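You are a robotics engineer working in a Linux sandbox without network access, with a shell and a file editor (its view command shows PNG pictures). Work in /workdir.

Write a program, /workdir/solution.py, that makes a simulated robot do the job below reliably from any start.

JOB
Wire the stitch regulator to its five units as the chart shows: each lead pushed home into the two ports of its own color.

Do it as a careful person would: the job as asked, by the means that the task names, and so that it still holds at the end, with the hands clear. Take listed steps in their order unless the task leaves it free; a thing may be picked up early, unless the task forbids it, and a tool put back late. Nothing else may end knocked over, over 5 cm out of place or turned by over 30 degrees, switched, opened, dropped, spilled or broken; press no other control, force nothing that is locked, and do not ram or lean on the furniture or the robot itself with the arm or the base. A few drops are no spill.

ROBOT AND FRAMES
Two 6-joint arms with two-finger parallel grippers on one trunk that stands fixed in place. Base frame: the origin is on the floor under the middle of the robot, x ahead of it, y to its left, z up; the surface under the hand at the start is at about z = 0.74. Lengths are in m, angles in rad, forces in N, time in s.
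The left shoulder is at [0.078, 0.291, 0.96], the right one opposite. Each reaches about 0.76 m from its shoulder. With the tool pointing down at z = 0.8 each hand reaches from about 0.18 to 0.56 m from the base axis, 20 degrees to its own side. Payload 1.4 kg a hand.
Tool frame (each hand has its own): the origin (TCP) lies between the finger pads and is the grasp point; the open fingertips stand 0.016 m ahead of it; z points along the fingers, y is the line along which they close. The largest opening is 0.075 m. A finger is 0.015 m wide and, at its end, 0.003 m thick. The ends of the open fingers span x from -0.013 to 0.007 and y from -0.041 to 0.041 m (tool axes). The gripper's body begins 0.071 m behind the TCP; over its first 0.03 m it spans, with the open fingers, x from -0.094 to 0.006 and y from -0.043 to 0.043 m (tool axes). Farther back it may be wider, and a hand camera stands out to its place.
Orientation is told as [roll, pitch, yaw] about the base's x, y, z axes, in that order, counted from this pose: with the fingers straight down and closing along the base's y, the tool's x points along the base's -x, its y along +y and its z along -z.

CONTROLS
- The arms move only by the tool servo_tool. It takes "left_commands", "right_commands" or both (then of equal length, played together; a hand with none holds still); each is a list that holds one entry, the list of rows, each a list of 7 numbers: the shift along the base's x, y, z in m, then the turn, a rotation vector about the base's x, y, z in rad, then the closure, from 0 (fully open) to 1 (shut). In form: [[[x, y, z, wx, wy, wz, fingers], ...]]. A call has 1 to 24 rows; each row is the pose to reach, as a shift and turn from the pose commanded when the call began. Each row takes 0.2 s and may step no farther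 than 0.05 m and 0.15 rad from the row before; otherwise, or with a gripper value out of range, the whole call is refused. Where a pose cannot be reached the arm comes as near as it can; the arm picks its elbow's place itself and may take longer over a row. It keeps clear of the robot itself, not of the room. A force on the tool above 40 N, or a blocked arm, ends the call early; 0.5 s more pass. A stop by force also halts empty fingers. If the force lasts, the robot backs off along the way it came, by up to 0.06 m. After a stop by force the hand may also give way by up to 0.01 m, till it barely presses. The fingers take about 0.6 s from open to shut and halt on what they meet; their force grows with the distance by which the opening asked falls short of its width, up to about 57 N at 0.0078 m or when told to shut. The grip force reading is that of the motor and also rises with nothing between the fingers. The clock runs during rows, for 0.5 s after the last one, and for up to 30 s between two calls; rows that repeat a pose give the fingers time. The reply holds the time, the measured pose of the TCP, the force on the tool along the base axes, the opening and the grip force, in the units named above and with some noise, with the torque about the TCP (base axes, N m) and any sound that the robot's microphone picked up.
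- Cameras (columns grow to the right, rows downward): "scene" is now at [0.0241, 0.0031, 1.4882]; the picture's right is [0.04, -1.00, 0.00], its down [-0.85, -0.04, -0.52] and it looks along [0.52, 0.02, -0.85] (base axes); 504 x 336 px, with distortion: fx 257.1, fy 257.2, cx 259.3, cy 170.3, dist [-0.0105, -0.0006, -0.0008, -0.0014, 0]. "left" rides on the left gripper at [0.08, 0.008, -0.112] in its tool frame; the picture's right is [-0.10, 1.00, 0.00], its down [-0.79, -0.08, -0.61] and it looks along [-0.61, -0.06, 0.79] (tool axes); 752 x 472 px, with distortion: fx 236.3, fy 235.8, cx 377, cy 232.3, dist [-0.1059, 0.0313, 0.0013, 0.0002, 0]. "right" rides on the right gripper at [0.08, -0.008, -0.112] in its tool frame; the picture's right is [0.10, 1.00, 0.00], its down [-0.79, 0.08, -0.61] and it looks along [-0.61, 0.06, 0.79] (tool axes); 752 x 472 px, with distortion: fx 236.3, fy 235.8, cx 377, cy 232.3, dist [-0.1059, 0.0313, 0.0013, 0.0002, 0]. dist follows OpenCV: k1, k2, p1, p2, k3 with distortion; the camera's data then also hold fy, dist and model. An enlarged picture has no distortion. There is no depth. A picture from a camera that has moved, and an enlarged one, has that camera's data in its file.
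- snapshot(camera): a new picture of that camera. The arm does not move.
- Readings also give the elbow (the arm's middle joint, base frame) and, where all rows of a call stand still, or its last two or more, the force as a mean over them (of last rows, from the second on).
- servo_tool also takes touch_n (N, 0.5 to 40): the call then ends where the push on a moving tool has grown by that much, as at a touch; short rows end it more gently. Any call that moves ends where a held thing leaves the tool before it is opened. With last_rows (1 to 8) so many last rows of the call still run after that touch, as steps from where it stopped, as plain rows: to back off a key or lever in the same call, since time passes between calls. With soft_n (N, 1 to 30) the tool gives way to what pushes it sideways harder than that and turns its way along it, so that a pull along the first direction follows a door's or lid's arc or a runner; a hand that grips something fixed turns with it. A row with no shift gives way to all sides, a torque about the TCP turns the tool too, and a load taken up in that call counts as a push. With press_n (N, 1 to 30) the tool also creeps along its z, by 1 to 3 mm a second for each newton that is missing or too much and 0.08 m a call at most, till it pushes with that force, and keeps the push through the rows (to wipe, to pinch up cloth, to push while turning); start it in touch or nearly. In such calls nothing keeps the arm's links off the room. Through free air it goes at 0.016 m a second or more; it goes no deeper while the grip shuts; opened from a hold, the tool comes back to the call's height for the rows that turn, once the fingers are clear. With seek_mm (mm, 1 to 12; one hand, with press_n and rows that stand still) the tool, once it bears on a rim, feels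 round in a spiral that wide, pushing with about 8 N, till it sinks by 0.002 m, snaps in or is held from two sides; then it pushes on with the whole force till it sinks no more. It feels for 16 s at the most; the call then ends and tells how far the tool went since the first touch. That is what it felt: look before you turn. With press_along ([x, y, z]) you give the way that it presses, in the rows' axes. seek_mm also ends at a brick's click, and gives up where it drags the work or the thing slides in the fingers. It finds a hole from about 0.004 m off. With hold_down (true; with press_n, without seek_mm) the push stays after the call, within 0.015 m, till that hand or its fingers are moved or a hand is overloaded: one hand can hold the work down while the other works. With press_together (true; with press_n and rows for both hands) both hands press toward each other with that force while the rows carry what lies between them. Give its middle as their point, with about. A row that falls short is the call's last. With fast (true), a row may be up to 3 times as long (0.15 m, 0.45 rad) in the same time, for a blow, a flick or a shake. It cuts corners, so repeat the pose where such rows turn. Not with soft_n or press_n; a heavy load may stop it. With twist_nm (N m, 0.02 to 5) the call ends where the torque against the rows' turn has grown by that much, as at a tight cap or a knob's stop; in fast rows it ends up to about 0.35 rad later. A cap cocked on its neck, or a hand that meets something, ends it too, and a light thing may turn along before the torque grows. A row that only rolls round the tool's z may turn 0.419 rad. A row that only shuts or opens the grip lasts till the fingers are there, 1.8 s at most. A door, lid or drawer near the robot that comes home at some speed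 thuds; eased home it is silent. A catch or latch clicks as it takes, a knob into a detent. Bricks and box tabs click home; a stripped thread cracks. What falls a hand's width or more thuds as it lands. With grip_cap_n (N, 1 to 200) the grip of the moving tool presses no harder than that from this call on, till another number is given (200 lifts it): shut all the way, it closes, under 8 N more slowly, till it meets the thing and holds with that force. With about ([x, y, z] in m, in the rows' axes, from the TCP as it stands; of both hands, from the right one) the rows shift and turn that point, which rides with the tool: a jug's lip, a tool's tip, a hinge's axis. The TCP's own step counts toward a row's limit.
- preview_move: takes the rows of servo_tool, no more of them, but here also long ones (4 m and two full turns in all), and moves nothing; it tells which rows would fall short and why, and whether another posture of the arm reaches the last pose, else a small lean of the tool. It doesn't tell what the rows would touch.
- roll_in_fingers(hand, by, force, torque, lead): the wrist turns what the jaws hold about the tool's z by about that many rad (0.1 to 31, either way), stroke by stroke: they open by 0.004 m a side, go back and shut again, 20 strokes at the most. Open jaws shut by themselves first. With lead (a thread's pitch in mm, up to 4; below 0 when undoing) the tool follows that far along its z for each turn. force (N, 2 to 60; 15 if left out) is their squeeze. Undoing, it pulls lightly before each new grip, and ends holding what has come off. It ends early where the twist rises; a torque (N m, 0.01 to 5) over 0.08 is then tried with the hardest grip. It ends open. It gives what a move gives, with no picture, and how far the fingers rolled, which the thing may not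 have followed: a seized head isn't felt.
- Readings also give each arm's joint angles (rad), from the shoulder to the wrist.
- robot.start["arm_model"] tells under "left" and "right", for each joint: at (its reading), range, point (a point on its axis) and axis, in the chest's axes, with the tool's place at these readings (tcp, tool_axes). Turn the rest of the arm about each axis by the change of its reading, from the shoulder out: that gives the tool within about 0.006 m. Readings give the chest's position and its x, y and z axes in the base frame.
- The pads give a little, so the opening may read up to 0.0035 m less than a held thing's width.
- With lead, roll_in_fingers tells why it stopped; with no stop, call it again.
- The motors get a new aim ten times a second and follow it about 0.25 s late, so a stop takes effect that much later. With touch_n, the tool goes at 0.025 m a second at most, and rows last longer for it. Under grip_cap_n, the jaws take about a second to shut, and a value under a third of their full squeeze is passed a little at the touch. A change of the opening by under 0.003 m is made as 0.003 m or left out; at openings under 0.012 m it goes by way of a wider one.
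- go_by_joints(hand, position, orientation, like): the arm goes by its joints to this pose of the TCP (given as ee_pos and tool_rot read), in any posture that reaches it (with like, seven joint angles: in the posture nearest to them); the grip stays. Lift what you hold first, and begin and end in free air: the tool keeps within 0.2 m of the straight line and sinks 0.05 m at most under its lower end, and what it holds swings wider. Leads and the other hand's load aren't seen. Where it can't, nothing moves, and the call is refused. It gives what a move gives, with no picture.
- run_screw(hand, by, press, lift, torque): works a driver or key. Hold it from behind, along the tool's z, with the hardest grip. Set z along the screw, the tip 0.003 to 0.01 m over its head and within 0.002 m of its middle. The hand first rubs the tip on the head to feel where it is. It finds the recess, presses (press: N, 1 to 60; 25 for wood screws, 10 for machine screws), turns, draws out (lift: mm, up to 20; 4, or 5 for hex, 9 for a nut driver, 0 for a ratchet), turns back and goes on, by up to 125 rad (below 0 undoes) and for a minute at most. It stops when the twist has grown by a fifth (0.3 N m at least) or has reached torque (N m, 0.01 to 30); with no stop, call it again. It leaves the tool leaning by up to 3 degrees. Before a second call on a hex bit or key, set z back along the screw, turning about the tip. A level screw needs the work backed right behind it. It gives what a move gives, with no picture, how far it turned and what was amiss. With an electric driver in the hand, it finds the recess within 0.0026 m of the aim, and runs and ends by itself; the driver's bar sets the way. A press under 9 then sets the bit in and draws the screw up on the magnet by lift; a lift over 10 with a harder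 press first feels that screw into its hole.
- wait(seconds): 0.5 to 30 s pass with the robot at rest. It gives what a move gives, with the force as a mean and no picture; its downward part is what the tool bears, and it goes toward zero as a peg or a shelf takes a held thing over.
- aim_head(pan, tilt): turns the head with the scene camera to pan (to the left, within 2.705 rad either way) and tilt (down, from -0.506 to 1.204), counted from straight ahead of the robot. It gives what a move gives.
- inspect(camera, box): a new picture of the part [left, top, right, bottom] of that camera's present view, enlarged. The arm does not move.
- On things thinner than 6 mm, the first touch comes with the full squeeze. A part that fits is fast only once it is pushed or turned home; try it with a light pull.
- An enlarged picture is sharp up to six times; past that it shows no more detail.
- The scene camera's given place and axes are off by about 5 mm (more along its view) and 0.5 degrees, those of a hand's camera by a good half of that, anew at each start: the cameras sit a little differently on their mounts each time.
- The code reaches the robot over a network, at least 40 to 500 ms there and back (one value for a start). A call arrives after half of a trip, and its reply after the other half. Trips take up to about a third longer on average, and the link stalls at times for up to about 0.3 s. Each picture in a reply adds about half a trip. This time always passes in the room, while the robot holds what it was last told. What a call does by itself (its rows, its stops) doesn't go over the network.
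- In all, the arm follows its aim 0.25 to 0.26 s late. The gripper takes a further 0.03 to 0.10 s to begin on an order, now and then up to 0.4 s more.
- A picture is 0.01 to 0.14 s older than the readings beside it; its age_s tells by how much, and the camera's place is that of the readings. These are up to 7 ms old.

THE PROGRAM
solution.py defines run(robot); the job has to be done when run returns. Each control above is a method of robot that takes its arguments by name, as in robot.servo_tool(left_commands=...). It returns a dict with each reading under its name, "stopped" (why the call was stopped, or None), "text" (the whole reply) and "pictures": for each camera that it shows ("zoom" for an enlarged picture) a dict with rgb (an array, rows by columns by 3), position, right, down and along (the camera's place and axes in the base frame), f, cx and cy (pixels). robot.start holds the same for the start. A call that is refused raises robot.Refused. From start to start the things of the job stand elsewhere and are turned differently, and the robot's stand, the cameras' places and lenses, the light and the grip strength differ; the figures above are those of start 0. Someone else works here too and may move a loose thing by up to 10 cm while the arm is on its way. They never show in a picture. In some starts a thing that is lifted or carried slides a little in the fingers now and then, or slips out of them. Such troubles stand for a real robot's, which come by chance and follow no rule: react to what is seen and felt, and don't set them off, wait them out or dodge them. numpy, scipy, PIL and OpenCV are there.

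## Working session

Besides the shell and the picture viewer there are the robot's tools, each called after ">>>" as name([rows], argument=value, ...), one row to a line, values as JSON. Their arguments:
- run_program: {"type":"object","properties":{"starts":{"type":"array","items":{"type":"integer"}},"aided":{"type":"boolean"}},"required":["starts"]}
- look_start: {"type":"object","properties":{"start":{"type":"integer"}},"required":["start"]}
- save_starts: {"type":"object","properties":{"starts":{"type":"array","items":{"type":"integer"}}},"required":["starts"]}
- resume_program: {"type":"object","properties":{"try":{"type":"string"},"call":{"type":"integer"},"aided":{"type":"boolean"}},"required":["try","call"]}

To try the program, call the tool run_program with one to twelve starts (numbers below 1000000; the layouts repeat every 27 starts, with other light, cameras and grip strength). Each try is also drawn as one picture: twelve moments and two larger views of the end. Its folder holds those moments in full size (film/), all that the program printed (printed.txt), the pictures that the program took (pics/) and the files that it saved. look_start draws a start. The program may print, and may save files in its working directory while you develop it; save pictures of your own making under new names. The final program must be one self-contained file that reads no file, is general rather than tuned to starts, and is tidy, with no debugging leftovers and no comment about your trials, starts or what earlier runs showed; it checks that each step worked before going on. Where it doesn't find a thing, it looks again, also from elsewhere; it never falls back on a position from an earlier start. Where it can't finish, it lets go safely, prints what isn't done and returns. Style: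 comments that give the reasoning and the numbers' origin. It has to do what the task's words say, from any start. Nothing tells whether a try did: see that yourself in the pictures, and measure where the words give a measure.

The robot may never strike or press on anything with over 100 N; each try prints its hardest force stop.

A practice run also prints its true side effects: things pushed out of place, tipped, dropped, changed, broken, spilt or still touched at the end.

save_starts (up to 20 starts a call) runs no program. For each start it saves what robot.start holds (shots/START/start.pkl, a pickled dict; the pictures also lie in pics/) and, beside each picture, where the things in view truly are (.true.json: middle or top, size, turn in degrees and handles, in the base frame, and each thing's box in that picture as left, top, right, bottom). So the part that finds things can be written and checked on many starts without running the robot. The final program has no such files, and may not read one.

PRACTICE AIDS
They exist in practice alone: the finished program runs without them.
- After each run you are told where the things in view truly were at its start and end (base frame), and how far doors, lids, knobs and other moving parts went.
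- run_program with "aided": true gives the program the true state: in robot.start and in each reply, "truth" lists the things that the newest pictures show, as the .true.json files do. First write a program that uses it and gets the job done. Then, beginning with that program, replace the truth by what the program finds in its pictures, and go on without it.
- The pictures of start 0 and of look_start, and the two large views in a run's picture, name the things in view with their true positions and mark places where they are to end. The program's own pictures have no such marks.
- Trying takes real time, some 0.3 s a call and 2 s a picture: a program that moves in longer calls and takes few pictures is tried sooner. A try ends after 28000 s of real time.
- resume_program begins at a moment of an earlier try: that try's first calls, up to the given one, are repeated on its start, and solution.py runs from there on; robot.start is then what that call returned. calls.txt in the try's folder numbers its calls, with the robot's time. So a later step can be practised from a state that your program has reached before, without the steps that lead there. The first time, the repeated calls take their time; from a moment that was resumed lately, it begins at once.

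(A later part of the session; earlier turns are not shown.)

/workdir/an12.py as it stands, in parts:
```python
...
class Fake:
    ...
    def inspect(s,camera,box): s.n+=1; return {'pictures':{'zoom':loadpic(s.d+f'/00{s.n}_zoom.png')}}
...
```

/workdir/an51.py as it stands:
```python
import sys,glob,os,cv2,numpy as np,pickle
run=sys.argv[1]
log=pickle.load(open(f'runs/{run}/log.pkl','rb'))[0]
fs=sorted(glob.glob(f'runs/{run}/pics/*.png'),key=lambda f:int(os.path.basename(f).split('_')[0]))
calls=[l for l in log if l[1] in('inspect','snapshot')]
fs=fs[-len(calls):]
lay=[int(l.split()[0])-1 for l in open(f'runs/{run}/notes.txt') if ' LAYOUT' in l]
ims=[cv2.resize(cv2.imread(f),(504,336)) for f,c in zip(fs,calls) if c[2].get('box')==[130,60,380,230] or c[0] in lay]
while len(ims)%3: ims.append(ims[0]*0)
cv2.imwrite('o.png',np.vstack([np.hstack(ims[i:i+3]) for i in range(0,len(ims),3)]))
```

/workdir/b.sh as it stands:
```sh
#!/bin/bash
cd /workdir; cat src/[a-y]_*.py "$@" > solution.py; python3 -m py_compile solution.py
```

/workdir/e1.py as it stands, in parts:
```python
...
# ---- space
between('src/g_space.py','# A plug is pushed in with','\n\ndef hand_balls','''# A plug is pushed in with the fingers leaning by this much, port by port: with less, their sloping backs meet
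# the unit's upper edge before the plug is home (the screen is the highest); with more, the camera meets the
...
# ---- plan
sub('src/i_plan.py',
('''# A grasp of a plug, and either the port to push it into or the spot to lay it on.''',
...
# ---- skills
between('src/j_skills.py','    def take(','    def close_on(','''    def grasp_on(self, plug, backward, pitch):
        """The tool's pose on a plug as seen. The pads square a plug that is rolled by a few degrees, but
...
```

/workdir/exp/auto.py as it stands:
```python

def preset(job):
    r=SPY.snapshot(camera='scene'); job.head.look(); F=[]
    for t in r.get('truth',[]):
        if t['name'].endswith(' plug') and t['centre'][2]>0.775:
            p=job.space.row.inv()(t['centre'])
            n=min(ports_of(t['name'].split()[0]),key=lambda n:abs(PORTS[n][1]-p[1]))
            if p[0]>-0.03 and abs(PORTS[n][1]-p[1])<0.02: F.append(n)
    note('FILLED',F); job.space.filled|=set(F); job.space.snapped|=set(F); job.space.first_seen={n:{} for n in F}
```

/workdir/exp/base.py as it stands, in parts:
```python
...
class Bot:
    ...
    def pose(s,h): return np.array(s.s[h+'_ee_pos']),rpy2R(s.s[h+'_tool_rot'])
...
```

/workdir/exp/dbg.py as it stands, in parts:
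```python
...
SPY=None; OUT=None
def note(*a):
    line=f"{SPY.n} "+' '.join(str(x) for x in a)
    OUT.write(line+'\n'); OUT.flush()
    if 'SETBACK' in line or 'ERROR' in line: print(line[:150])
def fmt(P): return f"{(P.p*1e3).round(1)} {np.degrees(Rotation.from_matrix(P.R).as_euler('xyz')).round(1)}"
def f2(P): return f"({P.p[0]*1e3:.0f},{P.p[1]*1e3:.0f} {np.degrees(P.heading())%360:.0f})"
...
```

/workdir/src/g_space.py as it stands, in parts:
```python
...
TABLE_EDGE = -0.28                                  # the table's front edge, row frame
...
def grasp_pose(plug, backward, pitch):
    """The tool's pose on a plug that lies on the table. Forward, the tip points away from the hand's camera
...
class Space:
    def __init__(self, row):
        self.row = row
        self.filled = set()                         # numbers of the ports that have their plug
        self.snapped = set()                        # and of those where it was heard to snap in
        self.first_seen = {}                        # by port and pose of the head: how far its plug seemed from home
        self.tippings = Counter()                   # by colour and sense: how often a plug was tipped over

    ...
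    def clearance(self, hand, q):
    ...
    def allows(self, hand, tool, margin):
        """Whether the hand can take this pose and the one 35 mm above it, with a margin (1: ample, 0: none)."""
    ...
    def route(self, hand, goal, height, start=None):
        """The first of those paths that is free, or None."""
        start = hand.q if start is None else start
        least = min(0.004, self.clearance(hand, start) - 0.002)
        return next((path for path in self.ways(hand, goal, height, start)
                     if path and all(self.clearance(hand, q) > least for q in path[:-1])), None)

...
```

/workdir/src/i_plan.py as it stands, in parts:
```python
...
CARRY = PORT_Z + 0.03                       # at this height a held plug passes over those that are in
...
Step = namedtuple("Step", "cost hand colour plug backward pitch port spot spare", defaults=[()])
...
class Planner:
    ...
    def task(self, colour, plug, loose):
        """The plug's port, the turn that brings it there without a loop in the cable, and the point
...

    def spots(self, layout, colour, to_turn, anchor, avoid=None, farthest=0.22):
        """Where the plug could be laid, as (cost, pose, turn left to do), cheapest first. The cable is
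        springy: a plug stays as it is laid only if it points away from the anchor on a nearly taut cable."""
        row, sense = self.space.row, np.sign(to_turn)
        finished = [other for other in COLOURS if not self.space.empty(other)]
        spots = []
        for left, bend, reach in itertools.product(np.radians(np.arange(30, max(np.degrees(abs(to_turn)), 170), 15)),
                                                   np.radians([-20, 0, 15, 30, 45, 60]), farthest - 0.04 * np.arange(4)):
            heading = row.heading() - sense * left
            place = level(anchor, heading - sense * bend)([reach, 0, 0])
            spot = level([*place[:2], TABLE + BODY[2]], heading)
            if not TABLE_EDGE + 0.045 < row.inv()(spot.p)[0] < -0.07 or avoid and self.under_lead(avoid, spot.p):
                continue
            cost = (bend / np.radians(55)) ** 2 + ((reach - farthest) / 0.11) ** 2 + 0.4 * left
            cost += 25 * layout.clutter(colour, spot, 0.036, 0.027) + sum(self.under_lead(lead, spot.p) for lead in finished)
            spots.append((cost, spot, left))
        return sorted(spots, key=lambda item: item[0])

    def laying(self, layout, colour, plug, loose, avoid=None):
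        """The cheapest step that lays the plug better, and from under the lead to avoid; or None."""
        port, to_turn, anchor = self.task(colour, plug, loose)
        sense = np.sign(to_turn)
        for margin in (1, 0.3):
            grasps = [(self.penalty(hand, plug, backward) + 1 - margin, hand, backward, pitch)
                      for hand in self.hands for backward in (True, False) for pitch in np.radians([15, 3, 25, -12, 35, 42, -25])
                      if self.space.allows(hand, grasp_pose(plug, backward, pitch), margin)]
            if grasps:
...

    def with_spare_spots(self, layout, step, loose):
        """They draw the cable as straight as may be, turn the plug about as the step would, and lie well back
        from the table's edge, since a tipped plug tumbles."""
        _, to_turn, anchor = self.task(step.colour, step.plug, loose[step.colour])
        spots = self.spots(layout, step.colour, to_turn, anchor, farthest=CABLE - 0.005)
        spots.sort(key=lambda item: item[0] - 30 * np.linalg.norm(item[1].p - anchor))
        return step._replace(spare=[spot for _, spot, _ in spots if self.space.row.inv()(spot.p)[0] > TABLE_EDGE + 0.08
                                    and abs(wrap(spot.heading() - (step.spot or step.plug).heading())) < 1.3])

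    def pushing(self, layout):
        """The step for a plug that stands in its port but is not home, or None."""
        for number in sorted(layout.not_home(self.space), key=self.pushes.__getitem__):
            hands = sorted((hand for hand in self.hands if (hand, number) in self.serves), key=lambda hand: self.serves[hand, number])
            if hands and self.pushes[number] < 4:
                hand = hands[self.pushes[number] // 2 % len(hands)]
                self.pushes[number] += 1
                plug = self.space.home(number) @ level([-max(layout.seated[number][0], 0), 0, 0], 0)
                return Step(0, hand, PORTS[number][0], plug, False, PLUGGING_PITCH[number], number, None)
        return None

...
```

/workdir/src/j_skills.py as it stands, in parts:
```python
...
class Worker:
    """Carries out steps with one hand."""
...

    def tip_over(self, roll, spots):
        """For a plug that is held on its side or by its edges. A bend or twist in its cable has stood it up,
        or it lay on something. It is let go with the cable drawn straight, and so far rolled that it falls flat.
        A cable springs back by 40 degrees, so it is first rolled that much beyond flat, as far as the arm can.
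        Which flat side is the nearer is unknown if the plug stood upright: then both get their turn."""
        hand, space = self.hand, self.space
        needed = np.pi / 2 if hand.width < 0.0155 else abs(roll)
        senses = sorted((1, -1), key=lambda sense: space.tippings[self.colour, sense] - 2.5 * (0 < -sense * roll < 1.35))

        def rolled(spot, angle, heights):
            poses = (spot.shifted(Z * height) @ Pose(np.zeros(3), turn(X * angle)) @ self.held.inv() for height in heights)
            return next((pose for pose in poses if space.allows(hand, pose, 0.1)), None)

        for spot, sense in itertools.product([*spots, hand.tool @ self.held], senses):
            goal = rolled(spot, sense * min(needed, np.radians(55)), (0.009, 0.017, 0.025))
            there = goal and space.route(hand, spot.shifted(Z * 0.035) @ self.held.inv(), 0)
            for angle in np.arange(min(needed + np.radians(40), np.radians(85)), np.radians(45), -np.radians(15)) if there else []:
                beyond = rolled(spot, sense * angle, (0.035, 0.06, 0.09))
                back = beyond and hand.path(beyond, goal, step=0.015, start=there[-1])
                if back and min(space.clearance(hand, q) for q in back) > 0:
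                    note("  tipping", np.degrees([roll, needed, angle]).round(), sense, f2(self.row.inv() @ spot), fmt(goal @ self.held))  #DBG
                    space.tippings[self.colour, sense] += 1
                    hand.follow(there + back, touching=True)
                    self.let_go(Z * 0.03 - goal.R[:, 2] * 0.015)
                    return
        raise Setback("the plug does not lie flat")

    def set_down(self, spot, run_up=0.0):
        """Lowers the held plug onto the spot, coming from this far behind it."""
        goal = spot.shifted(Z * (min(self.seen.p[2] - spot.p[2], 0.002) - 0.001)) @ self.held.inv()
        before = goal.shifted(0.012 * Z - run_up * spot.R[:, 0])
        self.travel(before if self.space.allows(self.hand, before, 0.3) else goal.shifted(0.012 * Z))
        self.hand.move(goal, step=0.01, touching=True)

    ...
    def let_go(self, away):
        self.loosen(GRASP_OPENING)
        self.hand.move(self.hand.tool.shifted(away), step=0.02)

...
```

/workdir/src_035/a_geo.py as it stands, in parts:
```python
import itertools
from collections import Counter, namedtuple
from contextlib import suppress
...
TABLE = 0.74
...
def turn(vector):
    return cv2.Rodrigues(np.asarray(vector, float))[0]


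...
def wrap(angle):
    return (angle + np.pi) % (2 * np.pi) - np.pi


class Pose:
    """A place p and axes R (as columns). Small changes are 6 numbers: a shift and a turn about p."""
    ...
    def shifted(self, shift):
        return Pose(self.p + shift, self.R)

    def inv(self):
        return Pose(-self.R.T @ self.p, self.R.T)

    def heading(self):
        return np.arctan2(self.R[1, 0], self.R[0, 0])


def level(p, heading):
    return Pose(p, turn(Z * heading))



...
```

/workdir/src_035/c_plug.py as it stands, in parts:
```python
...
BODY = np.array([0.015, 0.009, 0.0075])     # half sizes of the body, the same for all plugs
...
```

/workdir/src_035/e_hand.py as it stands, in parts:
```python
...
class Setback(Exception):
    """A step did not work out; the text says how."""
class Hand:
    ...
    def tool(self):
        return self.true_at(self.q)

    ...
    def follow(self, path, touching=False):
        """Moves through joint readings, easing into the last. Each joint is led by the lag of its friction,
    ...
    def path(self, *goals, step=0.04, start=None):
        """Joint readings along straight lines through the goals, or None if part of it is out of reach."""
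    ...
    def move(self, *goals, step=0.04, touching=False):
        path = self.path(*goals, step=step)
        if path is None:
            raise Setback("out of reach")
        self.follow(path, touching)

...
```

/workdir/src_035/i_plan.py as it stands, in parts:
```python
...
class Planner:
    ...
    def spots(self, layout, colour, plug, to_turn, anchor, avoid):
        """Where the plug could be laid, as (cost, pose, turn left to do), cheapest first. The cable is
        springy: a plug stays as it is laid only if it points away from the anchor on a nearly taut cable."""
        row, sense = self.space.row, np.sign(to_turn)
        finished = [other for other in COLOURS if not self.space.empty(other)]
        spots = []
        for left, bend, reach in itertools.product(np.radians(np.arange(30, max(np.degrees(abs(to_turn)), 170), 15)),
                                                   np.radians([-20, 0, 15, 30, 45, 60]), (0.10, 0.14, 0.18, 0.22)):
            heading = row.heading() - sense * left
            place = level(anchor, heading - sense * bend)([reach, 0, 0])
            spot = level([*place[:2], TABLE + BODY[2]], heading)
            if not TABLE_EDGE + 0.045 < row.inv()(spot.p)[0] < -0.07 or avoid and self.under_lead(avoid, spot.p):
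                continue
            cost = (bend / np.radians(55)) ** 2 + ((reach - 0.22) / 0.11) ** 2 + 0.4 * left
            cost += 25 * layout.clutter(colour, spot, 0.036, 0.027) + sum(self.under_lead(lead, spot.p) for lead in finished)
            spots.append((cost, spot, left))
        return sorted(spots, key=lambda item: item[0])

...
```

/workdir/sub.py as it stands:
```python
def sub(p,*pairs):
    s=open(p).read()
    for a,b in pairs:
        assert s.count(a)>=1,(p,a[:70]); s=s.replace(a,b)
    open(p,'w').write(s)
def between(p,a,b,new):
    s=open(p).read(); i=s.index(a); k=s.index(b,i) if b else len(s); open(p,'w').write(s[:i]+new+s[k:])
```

View /workdir/o.png

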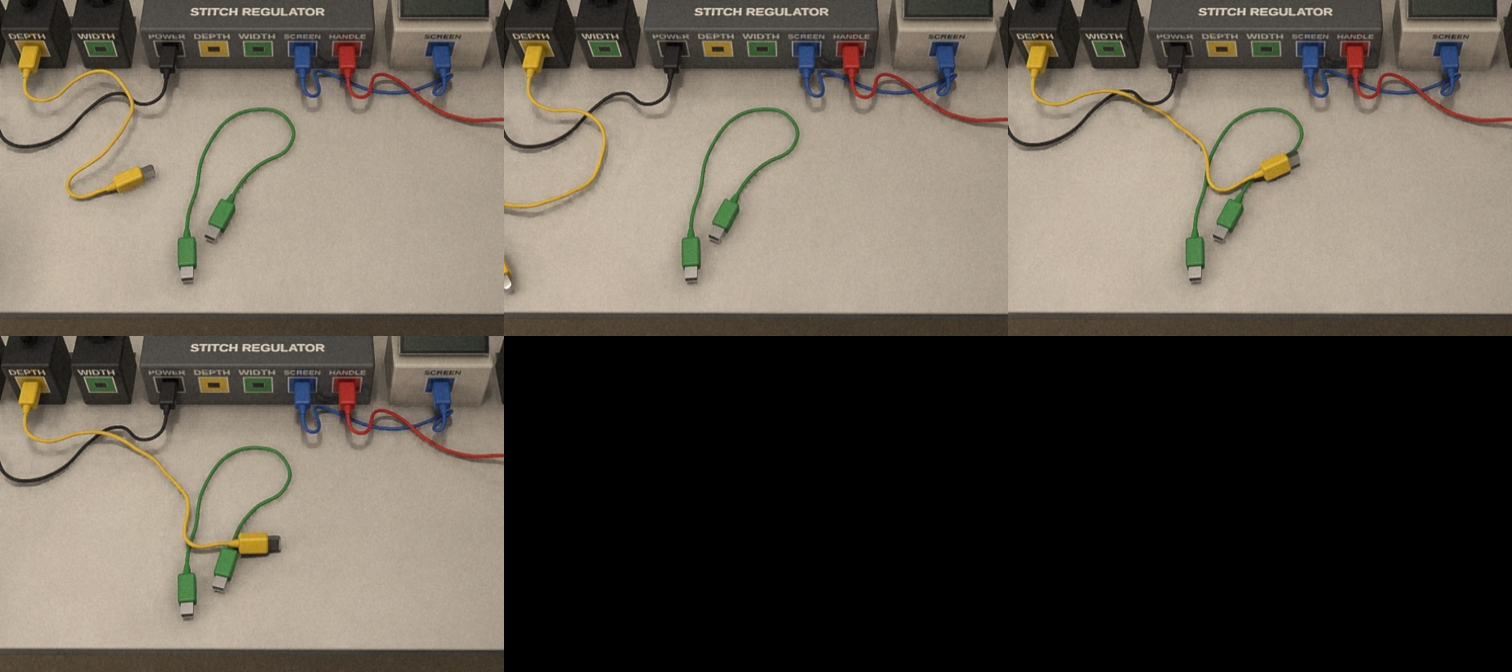

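```bash
cd /workdir; cat > ed.py <<'E'
from sub import *
p='src/j_skills.py'
between(p,'    def tip_over(self, roll, spots):','    def set_down(','''    def tip_over(self, roll, spots):
        """For a plug that is held on its side or by its edges: a bend or twist in its cable has stood it up, or
        it lay on something. It is let go on a free spot, rolled to within 35 degrees of flat, from where it falls
        flat. A cable springs back by 40 degrees, so the plug is first rolled that much beyond flat, as far as
        the arm can. If the cable stands it up again, other spots and the other flat side get their turn."""
        hand, space = self.hand, self.space
        needed = np.pi / 2 if hand.width < 0.0155 else abs(roll)
        tried = space.tippings[self.colour]
        senses = sorted((1, -1), key=lambda sense: sum(s == sense for s, _ in tried) // 2 - 1.5 * (0 < -sense * roll < 1.35))
        spots = sorted(spots, key=lambda spot: sum(np.linalg.norm(spot.p - p) < 0.03 for _, p in tried))

        def rolled(spot, angle, heights, back=0.0):
            poses = (spot.shifted(Z * height) @ Pose(np.zeros(3), turn(X * angle)) @ self.held.inv() for height in heights)
            return next((pose for pose in poses if all(space.allows(hand, pose.shifted(-pose.R[:, 2] * b), 0.1) for b in {0, back})), None)

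        for sense, most, spot in itertools.product(senses, np.radians([80, 55]), spots):
            goal = rolled(spot, sense * min(needed, np.radians(55)), (0.005, 0.011, 0.017), 0.03)
            beyond = goal and rolled(spot, sense * min(needed + np.radians(40), most), (0.03, 0.06, 0.09))
            there = beyond and space.route(hand, spot.shifted(Z * 0.035) @ self.held.inv(), CARRY)
            back = there and hand.path(beyond, goal, step=0.015, start=there[-1])
            if back and min(space.clearance(hand, q) for q in back) > 0:
                note("  tipping", np.degrees([roll, needed, most]).round(), sense, f2(self.row.inv() @ spot), fmt(goal @ self.held))  #DBG
                tried.append((sense, spot.p))
                hand.follow(there + back, touching=True)
                self.let_go(-goal.R[:, 2] * 0.03)       # along the fingers, or the lower one would carry it off
                return
        raise Setback("the plug does not lie flat")

''')
p='src/i_plan.py'
between(p,'    def with_spare_spots(','    def pushing(','''    def with_spare_spots(self, layout, step, loose):
        """They turn the plug about as the step would, and lie well back from the table's edge: a plug that
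        is tipped over tumbles by up to 80 mm."""
        _, to_turn, anchor = self.task(step.colour, step.plug, loose[step.colour])
        return step._replace(spare=[spot for _, spot, _ in self.spots(layout, step.colour, to_turn, anchor)
                                    if self.space.row.inv()(spot.p)[0] > TABLE_EDGE + 0.12
                                    and abs(wrap(spot.heading() - (step.spot or step.plug).heading())) < 1.3])

''')
sub(p,(', avoid=None, farthest=0.22):',', avoid=None):'),('farthest - 0.04 * np.arange(4)):','(0.10, 0.14, 0.18, 0.22)):'),('(reach - farthest)','(reach - 0.22)'))
sub('src/g_space.py',('self.tippings = Counter()                   # by colour and sense: how often a plug was tipped over',
 'self.tippings = defaultdict(list)           # by colour: in which sense and where a plug was tipped over'))
sub('src/a_geo.py',('Counter, namedtuple','Counter, defaultdict, namedtuple'))
E
python3 ed.py; sed -i 's/STEPS=3/STEPS=5/' exp/few.py; ./b.sh exp/dbg.py exp/auto.py exp/few.py
```

```text
(no output)
```

>>> resume_program(try="035_start61", call=616, aided=true)

```text
start 61: the program ran to its end; ended at 1264 s after 99 calls; force stops 0; side effects: none; picture: runs/042_start61/film.png
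truly, at the start (base frame, m): black lead middle [0.514, 0.371, 0.743]; black plug middle [0.463, 0.461, 0.747], turned 65.0 degrees; black plug middle [0.427, 0.385, 0.747], turned 65.0 degrees; yellow lead middle [0.507, 0.149, 0.743]; yellow plug middle [0.427, 0.141, 0.747], turned 95.0 degrees; yellow plug middle [0.434, 0.057, 0.747], turned 95.0 degrees; green lead middle [0.43, 0.063, 0.743]; green plug middle [0.318, 0.102, 0.747], turned 104.0 degrees; green plug middle [0.338, 0.021, 0.747], turned 104.0 degrees; blue lead middle [0.518, -0.106, 0.743]; blue plug middle [0.442, -0.072, 0.747], turned 88.0 degrees; blue plug middle [0.44, -0.156, 0.747], turned 88.0 degrees; red lead middle [0.507, -0.273, 0.743]; red plug middle [0.439, -0.235, 0.747], turned 63.0 degrees; red plug middle [0.401, -0.31, 0.747], turned 63.0 degrees
truly, at the end (base frame, m): black lead middle [0.476, 0.267, 0.759]; black plug middle [0.53, 0.385, 0.782], turned -90.0 degrees; black plug middle [0.53, 0.15, 0.782], turned -90.0 degrees; yellow lead middle [0.464, 0.221, 0.767]; yellow plug middle [0.531, 0.305, 0.782], turned -90.0 degrees; yellow plug middle [0.398, 0.15, 0.749], turned 39.0 degrees; green lead middle [0.433, 0.072, 0.743]; green plug middle [0.32, 0.116, 0.747], turned 99.0 degrees; green plug middle [0.358, 0.084, 0.747], turned 66.0 degrees; blue lead middle [0.513, -0.088, 0.759]; blue plug middle [0.529, 0.0, 0.782], turned -90.0 degrees; blue plug middle [0.529, -0.155, 0.783], turned -90.0 degrees; red lead middle [0.492, -0.155, 0.762]; red plug middle [0.54, -0.05, 0.782], turned -90.0 degrees; red plug middle [0.54, -0.265, 0.782], turned -90.0 degrees
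50 SETBACK the fingers did not get round the plug
Not done: the green lead is not home in its unit; the yellow lead is not home in the regulator; the green lead is not home in the regulator.
calls 99 clock 1260.1
```

```bash
cd /workdir; grep 'STEP\|width\|tipping\|SETBACK\|FILLED\| ! \|slid\|straighten\|miss' runs/042_start61/notes.txt | cut -c1-200; python3 an51.py 042_start61
```

```text
8 FILLED [0, 3, 1, 6, 8, 7, 9]
11 STEP 1.2 left yellow (-144,134 295) A 35 ->  4
27   grasp miss [-0.4  0.3 -0.4] [0.1 1.1 1.2]
28   width 0.014 held [-5.8 -0.  17.4] [180.  -32.5 180. ] seen [-5.8 -0.5 17.4] [ -89.7  -32.5 -179.2]
28   tipping [-89.  90.  80.] 1 (-80,75 315) [469.1 116.8 752.5] [ 55.    0.  -45.1]
35 STEP 0.9 left yellow (-76,84 333) A 35 ->  4
42   grasp miss [-16.4   1.3   7.3] [-3.4  0.6  1.9]
44   grasp miss [-14.    0.8   1. ] [-11.3   4.6  16.1]
48   grasp miss [ 6.7  3.1 -0.6] [ 0.4 -0.1 -1.9]
50   grasp miss [ 5.6  3.  -2.3] [ 1.4 -0.2 -1.3]
50 SETBACK the fingers did not get round the plug
54 STEP 1.2 left yellow (-98,79 326) A 35 ->  4
61   grasp miss [-2.2 -1.4  0.7] [-0.2 -0.3  1.1]
62   width 0.014 held [-6.2  0.  19.6] [180.  -34.2 180. ] seen [-6.2  1.5 19.6] [-88.2 -34.2 179.7]
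62   tipping [-88.  90.  80.] 1 (-80,35 315) [469.   76.8 752.5] [ 55.    0.  -45.1]
69 STEP 1.4 left yellow (-72,37 321) A 35 ->  4
76   grasp miss [-0.5 -1.   0.3] [ 0.7 -0.1  0.3]
77   width 0.014 held [-5.   0.  18.2] [180.  -35.2 180. ] seen [-5.   0.9 18.2] [ -82.7  -35.2 -179.9]
77   tipping [-83.  90.  55.] -1 (-137,42 315) [412.1  84.5 752.5] [-55.   -0.  -45.1]
84 STEP 1.6 left yellow (-149,48 299) A 35 ->  4
91   grasp miss [ 0.  -0.3  0.5] [-0.2  0.7  1.7]
92   width 0.014 held [-4.5  0.  18.1] [180.  -36.4 180. ] seen [-4.5  0.3 18.1] [ -89.4  -36.4 -179.8]
92   tipping [-89.  90.  55.] -1 (-127,81 315) [422.5 123.1 752.5] [-55.    0.  -45.1]
```

View /workdir/o.png

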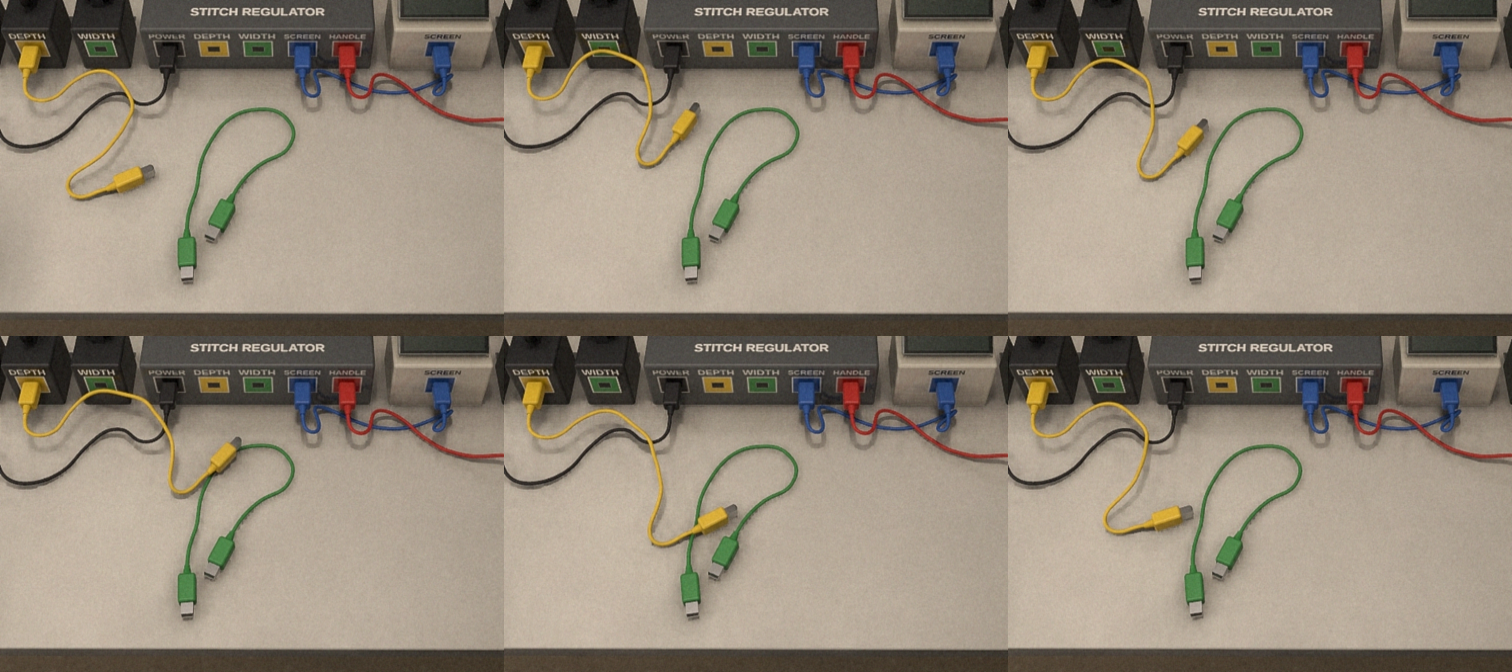

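```bash
cd /workdir; cat > exp/tip.py <<'E'

STEPS=3
_next=Planner.next_step
def next_step(self, layout, loose, insist=False):
    if len(self.tried)==0:
        plug=loose['yellow'][0]
        for hand in self.hands[::-1]:
            for pitch in np.radians([15,3,25,35]):
                if self.space.allows(hand,grasp_pose(plug,True,pitch),0.3): return Step(0,hand,'yellow',plug,True,pitch,None,None,['x'])
    return _next(self,layout,loose,insist)
Planner.next_step=next_step
_tip=Worker.tip_over
def tip_over(self,roll,spots):
    if spots!=['x']: return _tip(self,roll,spots)
    hand,space=self.hand,self.space
    def at(x,y,h,z,r): return level(self.row([x,y,0])*[1,1,0]+Z*(TABLE+BODY[2]+z),np.radians(h))@Pose([0,0,0],turn(X*np.radians(r)))@self.held.inv()
    hand.move(hand.tool.shifted(Z*0.015),step=0.015)
    hand.move(at(-0.17,0.11,230,0.012,0),step=0.02,touching=True)
    for h in range(120,200,10):
        g=at(-0.17,0.14,h,0.008,0)
        if space.allows(hand,g,0.1): break
    note('tipping reverse',h)
    hand.move(g,step=0.02,touching=True); SPY.inspect(camera='scene',box=[130,60,380,230])
    hand.move(at(-0.16,0.11,225,0.012,0),step=0.02,touching=True); SPY.inspect(camera='scene',box=[130,60,380,230])
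    _tip(self,roll,[level(self.row([x,y,0])*[1,1,0]+Z*(TABLE+BODY[2]),np.radians(h)) for x,y,h in((-0.16,0.11,225),(-0.15,0.11,215),(-0.15,0.11,240))])
Worker.tip_over=tip_over
E
./b.sh exp/dbg.py exp/auto.py exp/tip.py
```

```text
(no output)
```

>>> resume_program(try="035_start61", call=616, aided=true)

```text
start 61: the program ran to its end; ended at 1200 s after 62 calls; force stops 0; side effects: none; picture: runs/043_start61/film.png
truly, at the start (base frame, m): black lead middle [0.514, 0.371, 0.743]; black plug middle [0.463, 0.461, 0.747], turned 65.0 degrees; black plug middle [0.427, 0.385, 0.747], turned 65.0 degrees; yellow lead middle [0.507, 0.149, 0.743]; yellow plug middle [0.427, 0.141, 0.747], turned 95.0 degrees; yellow plug middle [0.434, 0.057, 0.747], turned 95.0 degrees; green lead middle [0.43, 0.063, 0.743]; green plug middle [0.318, 0.102, 0.747], turned 104.0 degrees; green plug middle [0.338, 0.021, 0.747], turned 104.0 degrees; blue lead middle [0.518, -0.106, 0.743]; blue plug middle [0.442, -0.072, 0.747], turned 88.0 degrees; blue plug middle [0.44, -0.156, 0.747], turned 88.0 degrees; red lead middle [0.507, -0.273, 0.743]; red plug middle [0.439, -0.235, 0.747], turned 63.0 degrees; red plug middle [0.401, -0.31, 0.747], turned 63.0 degrees
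truly, at the end (base frame, m): black lead middle [0.476, 0.267, 0.76]; black plug middle [0.53, 0.385, 0.782], turned -90.0 degrees; black plug middle [0.53, 0.15, 0.782], turned -90.0 degrees; yellow lead middle [0.476, 0.23, 0.768]; yellow plug middle [0.531, 0.305, 0.782], turned -90.0 degrees; yellow plug middle [0.435, 0.174, 0.749], turned 47.0 degrees; green lead middle [0.434, 0.07, 0.743]; green plug middle [0.319, 0.115, 0.747], turned 95.0 degrees; green plug middle [0.359, 0.083, 0.747], turned 66.0 degrees; blue lead middle [0.513, -0.088, 0.759]; blue plug middle [0.529, 0.0, 0.782], turned -90.0 degrees; blue plug middle [0.529, -0.155, 0.783], turned -90.0 degrees; red lead middle [0.492, -0.155, 0.762]; red plug middle [0.54, -0.05, 0.782], turned -90.0 degrees; red plug middle [0.54, -0.265, 0.782], turned -90.0 degrees
58 SETBACK the plug is not where it was seen
Not done: the green lead is not home in its unit; the yellow lead is not home in the regulator; the green lead is not home in the regulator.
calls 62 clock 1196.3
```

```bash
cd /workdir && cat b.sh && ls src exp && wc -l src/*.py && grep 'STEP\|width\|tipping\|SETBACK' runs/043_start61/notes.txt | cut -c1-200 | tail -30
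```

```text
#!/bin/bash
cd /workdir; cat src/[a-y]_*.py "$@" > solution.py; python3 -m py_compile solution.py
exp:
auto.py
base.py
dbg.py
e1.py
e2.py
e23.py
e3.py
e4.py
e5.py
few.py
lab.py
tip.py

src:
a_geo.py
b_see.py
c_plug.py
d_fingers.py
e_hand.py
f_room.py
g_space.py
h_layout.py
i_plan.py
j_skills.py
k_run.py
   80 src/a_geo.py
  187 src/b_see.py
  192 src/c_plug.py
   52 src/d_fingers.py
  234 src/e_hand.py
   59 src/f_room.py
  141 src/g_space.py
   83 src/h_layout.py
  210 src/i_plan.py
  474 src/j_skills.py
   97 src/k_run.py
 1809 total
11 STEP 1.2 left yellow (-144,134 295) A 35 ->  4
28   width 0.014 held [-4.7  0.  17.8] [180.  -33.8 180. ] seen [-4.7  0.3 17.8] [ -89.6  -33.8 -179.5]
28   tipping [-89.  90.  80.] 1 (-80,75 315) [469.1 116.8 752.5] [ 55.    0.  -45.1]
35 STEP 0.9 left yellow (-77,82 331) A 35 ->  4
45   width 0.014 held [-4.8 -0.  20.4] [180.  -22.3 180. ] seen [-4.8 -1.5 20.4] [-179.8  -22.3 -178.4]
45   tipping [ 1. 90. 80.] 1 (-80,115 315) [469.2 156.8 752.5] [ 55.    0.  -45.1]
53 STEP 1.2 left yellow (-96,133 324) A 35 ->  4
58 SETBACK the plug is not where it was seen
```

```bash
cd /workdir && cat src/k_run.py && cat exp/dbg.py
```

```text
# ---------------------------------------------------------------------------
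# The job
# ---------------------------------------------------------------------------
STEPS = 70                                  # a smooth run takes about 25


class Job:
    def __init__(self, robot):
        self.robot, self.head = robot, Head(robot)
        self.hands = [Hand(robot, name, robot.start["arm_model"][name]) for name in ("left", "right")]
        self.space = self.layout = None
        self.near = []                      # plugs as a hand's camera has seen them since the last change

    def clear_view(self):
        for hand in self.hands:
            with suppress(Setback):
                hand.follow(hand.path(park_pose(hand)) or hand.swing(park_pose(hand), hand.q))

    def find_row(self):
        for number in range(len(HEAD_POSES)):
            self.head.aim(number)
            row = self.head.find_row()
            if row:
                return row
        raise Setback("the row of ports was not found")

    def survey(self, look):
        """Looks the table over and returns the loose plugs by colour. Later looks are taken with the head
        turned otherwise, and accept fainter plugs."""
        self.head.aim(look)
        layout = self.layout = Layout(self.head, self.space, least=1.1 - 0.08 * look)
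        loose = {}
        for colour in COLOURS:
            plugs = layout.plugs[colour]
            # A plug has been pulled out if its port shows none and one too many lies clearly on the table.
            for number in self.space.filled & set(ports_of(colour)):
                if layout.seated[number][1] < 0.4 and sum(score > 1.5 for score, _ in plugs) > len(self.space.empty(colour)):
                    self.space.vacate(number)
            loose[colour] = [next((seen for seen in self.near[::-1] if np.linalg.norm(seen.p - plug.p) < 0.008
                                   and abs(wrap(seen.heading() - plug.heading())) < 0.3), plug)
                             for _, plug in plugs[:len(self.space.empty(colour))]]
        note_layout(self.space.row, layout, loose)  #DBG
        return loose

    def choose(self, planner):
        """The next step, or None if all is done or nothing more can be done."""
        for look in range(5):
            loose = self.survey(look)
            step = planner.pushing(self.layout) or planner.next_step(self.layout, loose, look < 2)
            if step or len(self.space.filled) == len(PORTS):
                return step
        return None

    def work(self):
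        self.clear_view()
        self.space = Space(self.find_row())
        note("row", fmt(self.space.row))  #DBG
        preset(self)  #DBG
        workers = {hand: Worker(hand, self.space) for hand in self.hands}
        planner = Planner(self.hands, self.space)
        for _ in range(STEPS):
            step = self.choose(planner)
            if step is None:
                return
            note_step(self.space.row, step, locals())  #DBG
            worker = workers[step.hand]
            planner.tried.append(step)
            try:
                worker.do(step)
                self.near = []
            except Setback as setback:
                note("SETBACK", setback)  #DBG
                planner.failures[step.colour] += 1
                self.near += [level([*worker.seen.p[:2], TABLE + BODY[2]], worker.seen.heading())] if worker.seen else []
            finally:
                worker.withdraw()
        self.survey(0)

    def undone(self):
        """What is left to do, in words."""
        if self.layout is None:
            return ["no lead is plugged in"]
        short = self.layout.not_home(self.space)
        return [f"the {colour} lead is not home in {'the regulator' if abs(along) < 0.12 else 'its unit'}"
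                for number, (colour, along) in enumerate(PORTS) if number not in self.space.filled or number in short]


def run(robot):
    job = Job(robot)
    try:
        job.work()
    except (Setback, robot.Refused) as reason:
        print("Stopped:", reason)
    undone = job.undone()
    print("Not done: " + "; ".join(undone) + "." if undone else "All ten plugs are home.")


import pickle, time
np.set_printoptions(precision=4,suppress=True,linewidth=200)
STEPS=50
FILLED=[]
def preset(job): job.space.filled|=set(FILLED); job.space.snapped|=set(FILLED); job.space.first_seen={n:{} for n in FILLED}
class Spy:
    def __init__(s,r): s.r=r; s.start=r.start; s.Refused=r.Refused; s.n=0; s.log=[]; s.truth=r.start.get('truth',[]); s.np=0; s.clock=0; s.moves=[]; s.pics=[]
    def __getattr__(s,name):
        def f(**k):
            r=getattr(s.r,name)(**k); s.n+=1; s.clock=r.get('clock',s.clock)
            s.log.append((s.n,name,k,{a:b for a,b in r.items() if a!='pictures'}))
            if r.get('truth'): s.truth=r['truth']
            ex=[l for l in r['text'].split('\n') if l.strip() and not l.startswith(('left_','right_','chest','head','clock','left joints','right joints','stops so far','heard','stopped in'))]
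            if name not in('snapshot','inspect') and (r['stopped'] or ex): note('  !',name,r['stopped'],ex)
            return r
        return f
SPY=None; OUT=None
def note(*a):
    line=f"{SPY.n} "+' '.join(str(x) for x in a)
    OUT.write(line+'\n'); OUT.flush()
    if 'SETBACK' in line or 'ERROR' in line: print(line[:150])
def fmt(P): return f"{(P.p*1e3).round(1)} {np.degrees(Rotation.from_matrix(P.R).as_euler('xyz')).round(1)}"
def f2(P): return f"({P.p[0]*1e3:.0f},{P.p[1]*1e3:.0f} {np.degrees(P.heading())%360:.0f})"
def d6(d): return f"{(d[:3]*1e3).round(1)} {np.degrees(d[3:]).round(1)}"
def truth_of(p,colour):
    T=[t for t in SPY.truth if t['name']==colour+' plug']
    return min(T,key=lambda t:np.linalg.norm(p-t['centre'])) if T else None
def off_truth(fit,colour):
    t=fit and truth_of(fit.p,colour)
    return f"err {((fit.p-t['centre'])*1e3).round()} {np.degrees(wrap(fit.heading()-np.radians(t['yaw']+90))):.0f}" if t else ''
def tip_truth(colour,port):
    t=truth_of(port.p,colour)
    return f"true {((port.inv()(t['centre'])+X*(BODY[0]+TIPS[colour][0]))*1e3).round()} {t['yaw']} {t['tilt']}" if t else ''
def note_tip(tag,w): note('  '+tag,fmt(w.port.inv()@w.hand.tool@w.tip()),w.hand.force,w.hand.heard,tip_truth(w.colour,w.port))
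def trace(hand,start,path,way): SPY.moves.append((SPY.n,hand.name,start,np.array(path),way,hand.q,hand.lead.copy()))
def note_layout(row,layout,loose):
    note('LAYOUT t=%.0f'%SPY.clock,' '.join(c[:3]+':'+''.join(f2(row.inv()@p)+'%.1f'%s for s,p in layout.plugs[c][:len(loose[c])+1]) for c in COLOURS if layout.plugs[c]),' '.join(o[:3]+'>'+u[:3] for o,u,p in layout.crossings))
    if layout.seated: note('SEATED',' '.join(f"{n}:{p*1e3:.1f}/{s:.1f}" for n,(p,s) in sorted(layout.seated.items())))
def note_step(row,s,L):
    note('STEP %.1f'%s.cost,s.hand.name,s.colour,f2(row.inv()@s.plug),'B' if s.backward else 'A',round(np.degrees(s.pitch)),'->','' if s.spot is None else f2(row.inv()@s.spot),'' if s.port is None else s.port)
_look=Hand.look
def look(self,*a,**k):
    v=_look(self,*a,**k); SPY.pics.append((SPY.n,self.name,v.pose.p,v.pose.R,self.tool.p,self.tool.R,v.balance)); return v
Hand.look=look
_hlook=Head.look
def hlook(self,*a,**k):
    v=_hlook(self,*a,**k); SPY.pics.append((SPY.n,'head',v.pose.p,v.pose.R,None,None,v.balance)); return v
Head.look=hlook
_run=run
def run(robot):
    global SPY,OUT
    SPY=Spy(robot); OUT=open('notes.txt','w')
    try: _run(SPY)
    except Exception:
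        import traceback; note('ERROR',traceback.format_exc()); print(traceback.format_exc()[-600:])
    finally: pickle.dump((SPY.log,SPY.pics,SPY.moves),open('log.pkl','wb')); OUT.close(); print('calls',SPY.n,'clock',SPY.clock)
```

```bash
cd /workdir && cp -r src src_044 && ./b.sh exp/dbg.py && echo ok
```

```text
ok
```

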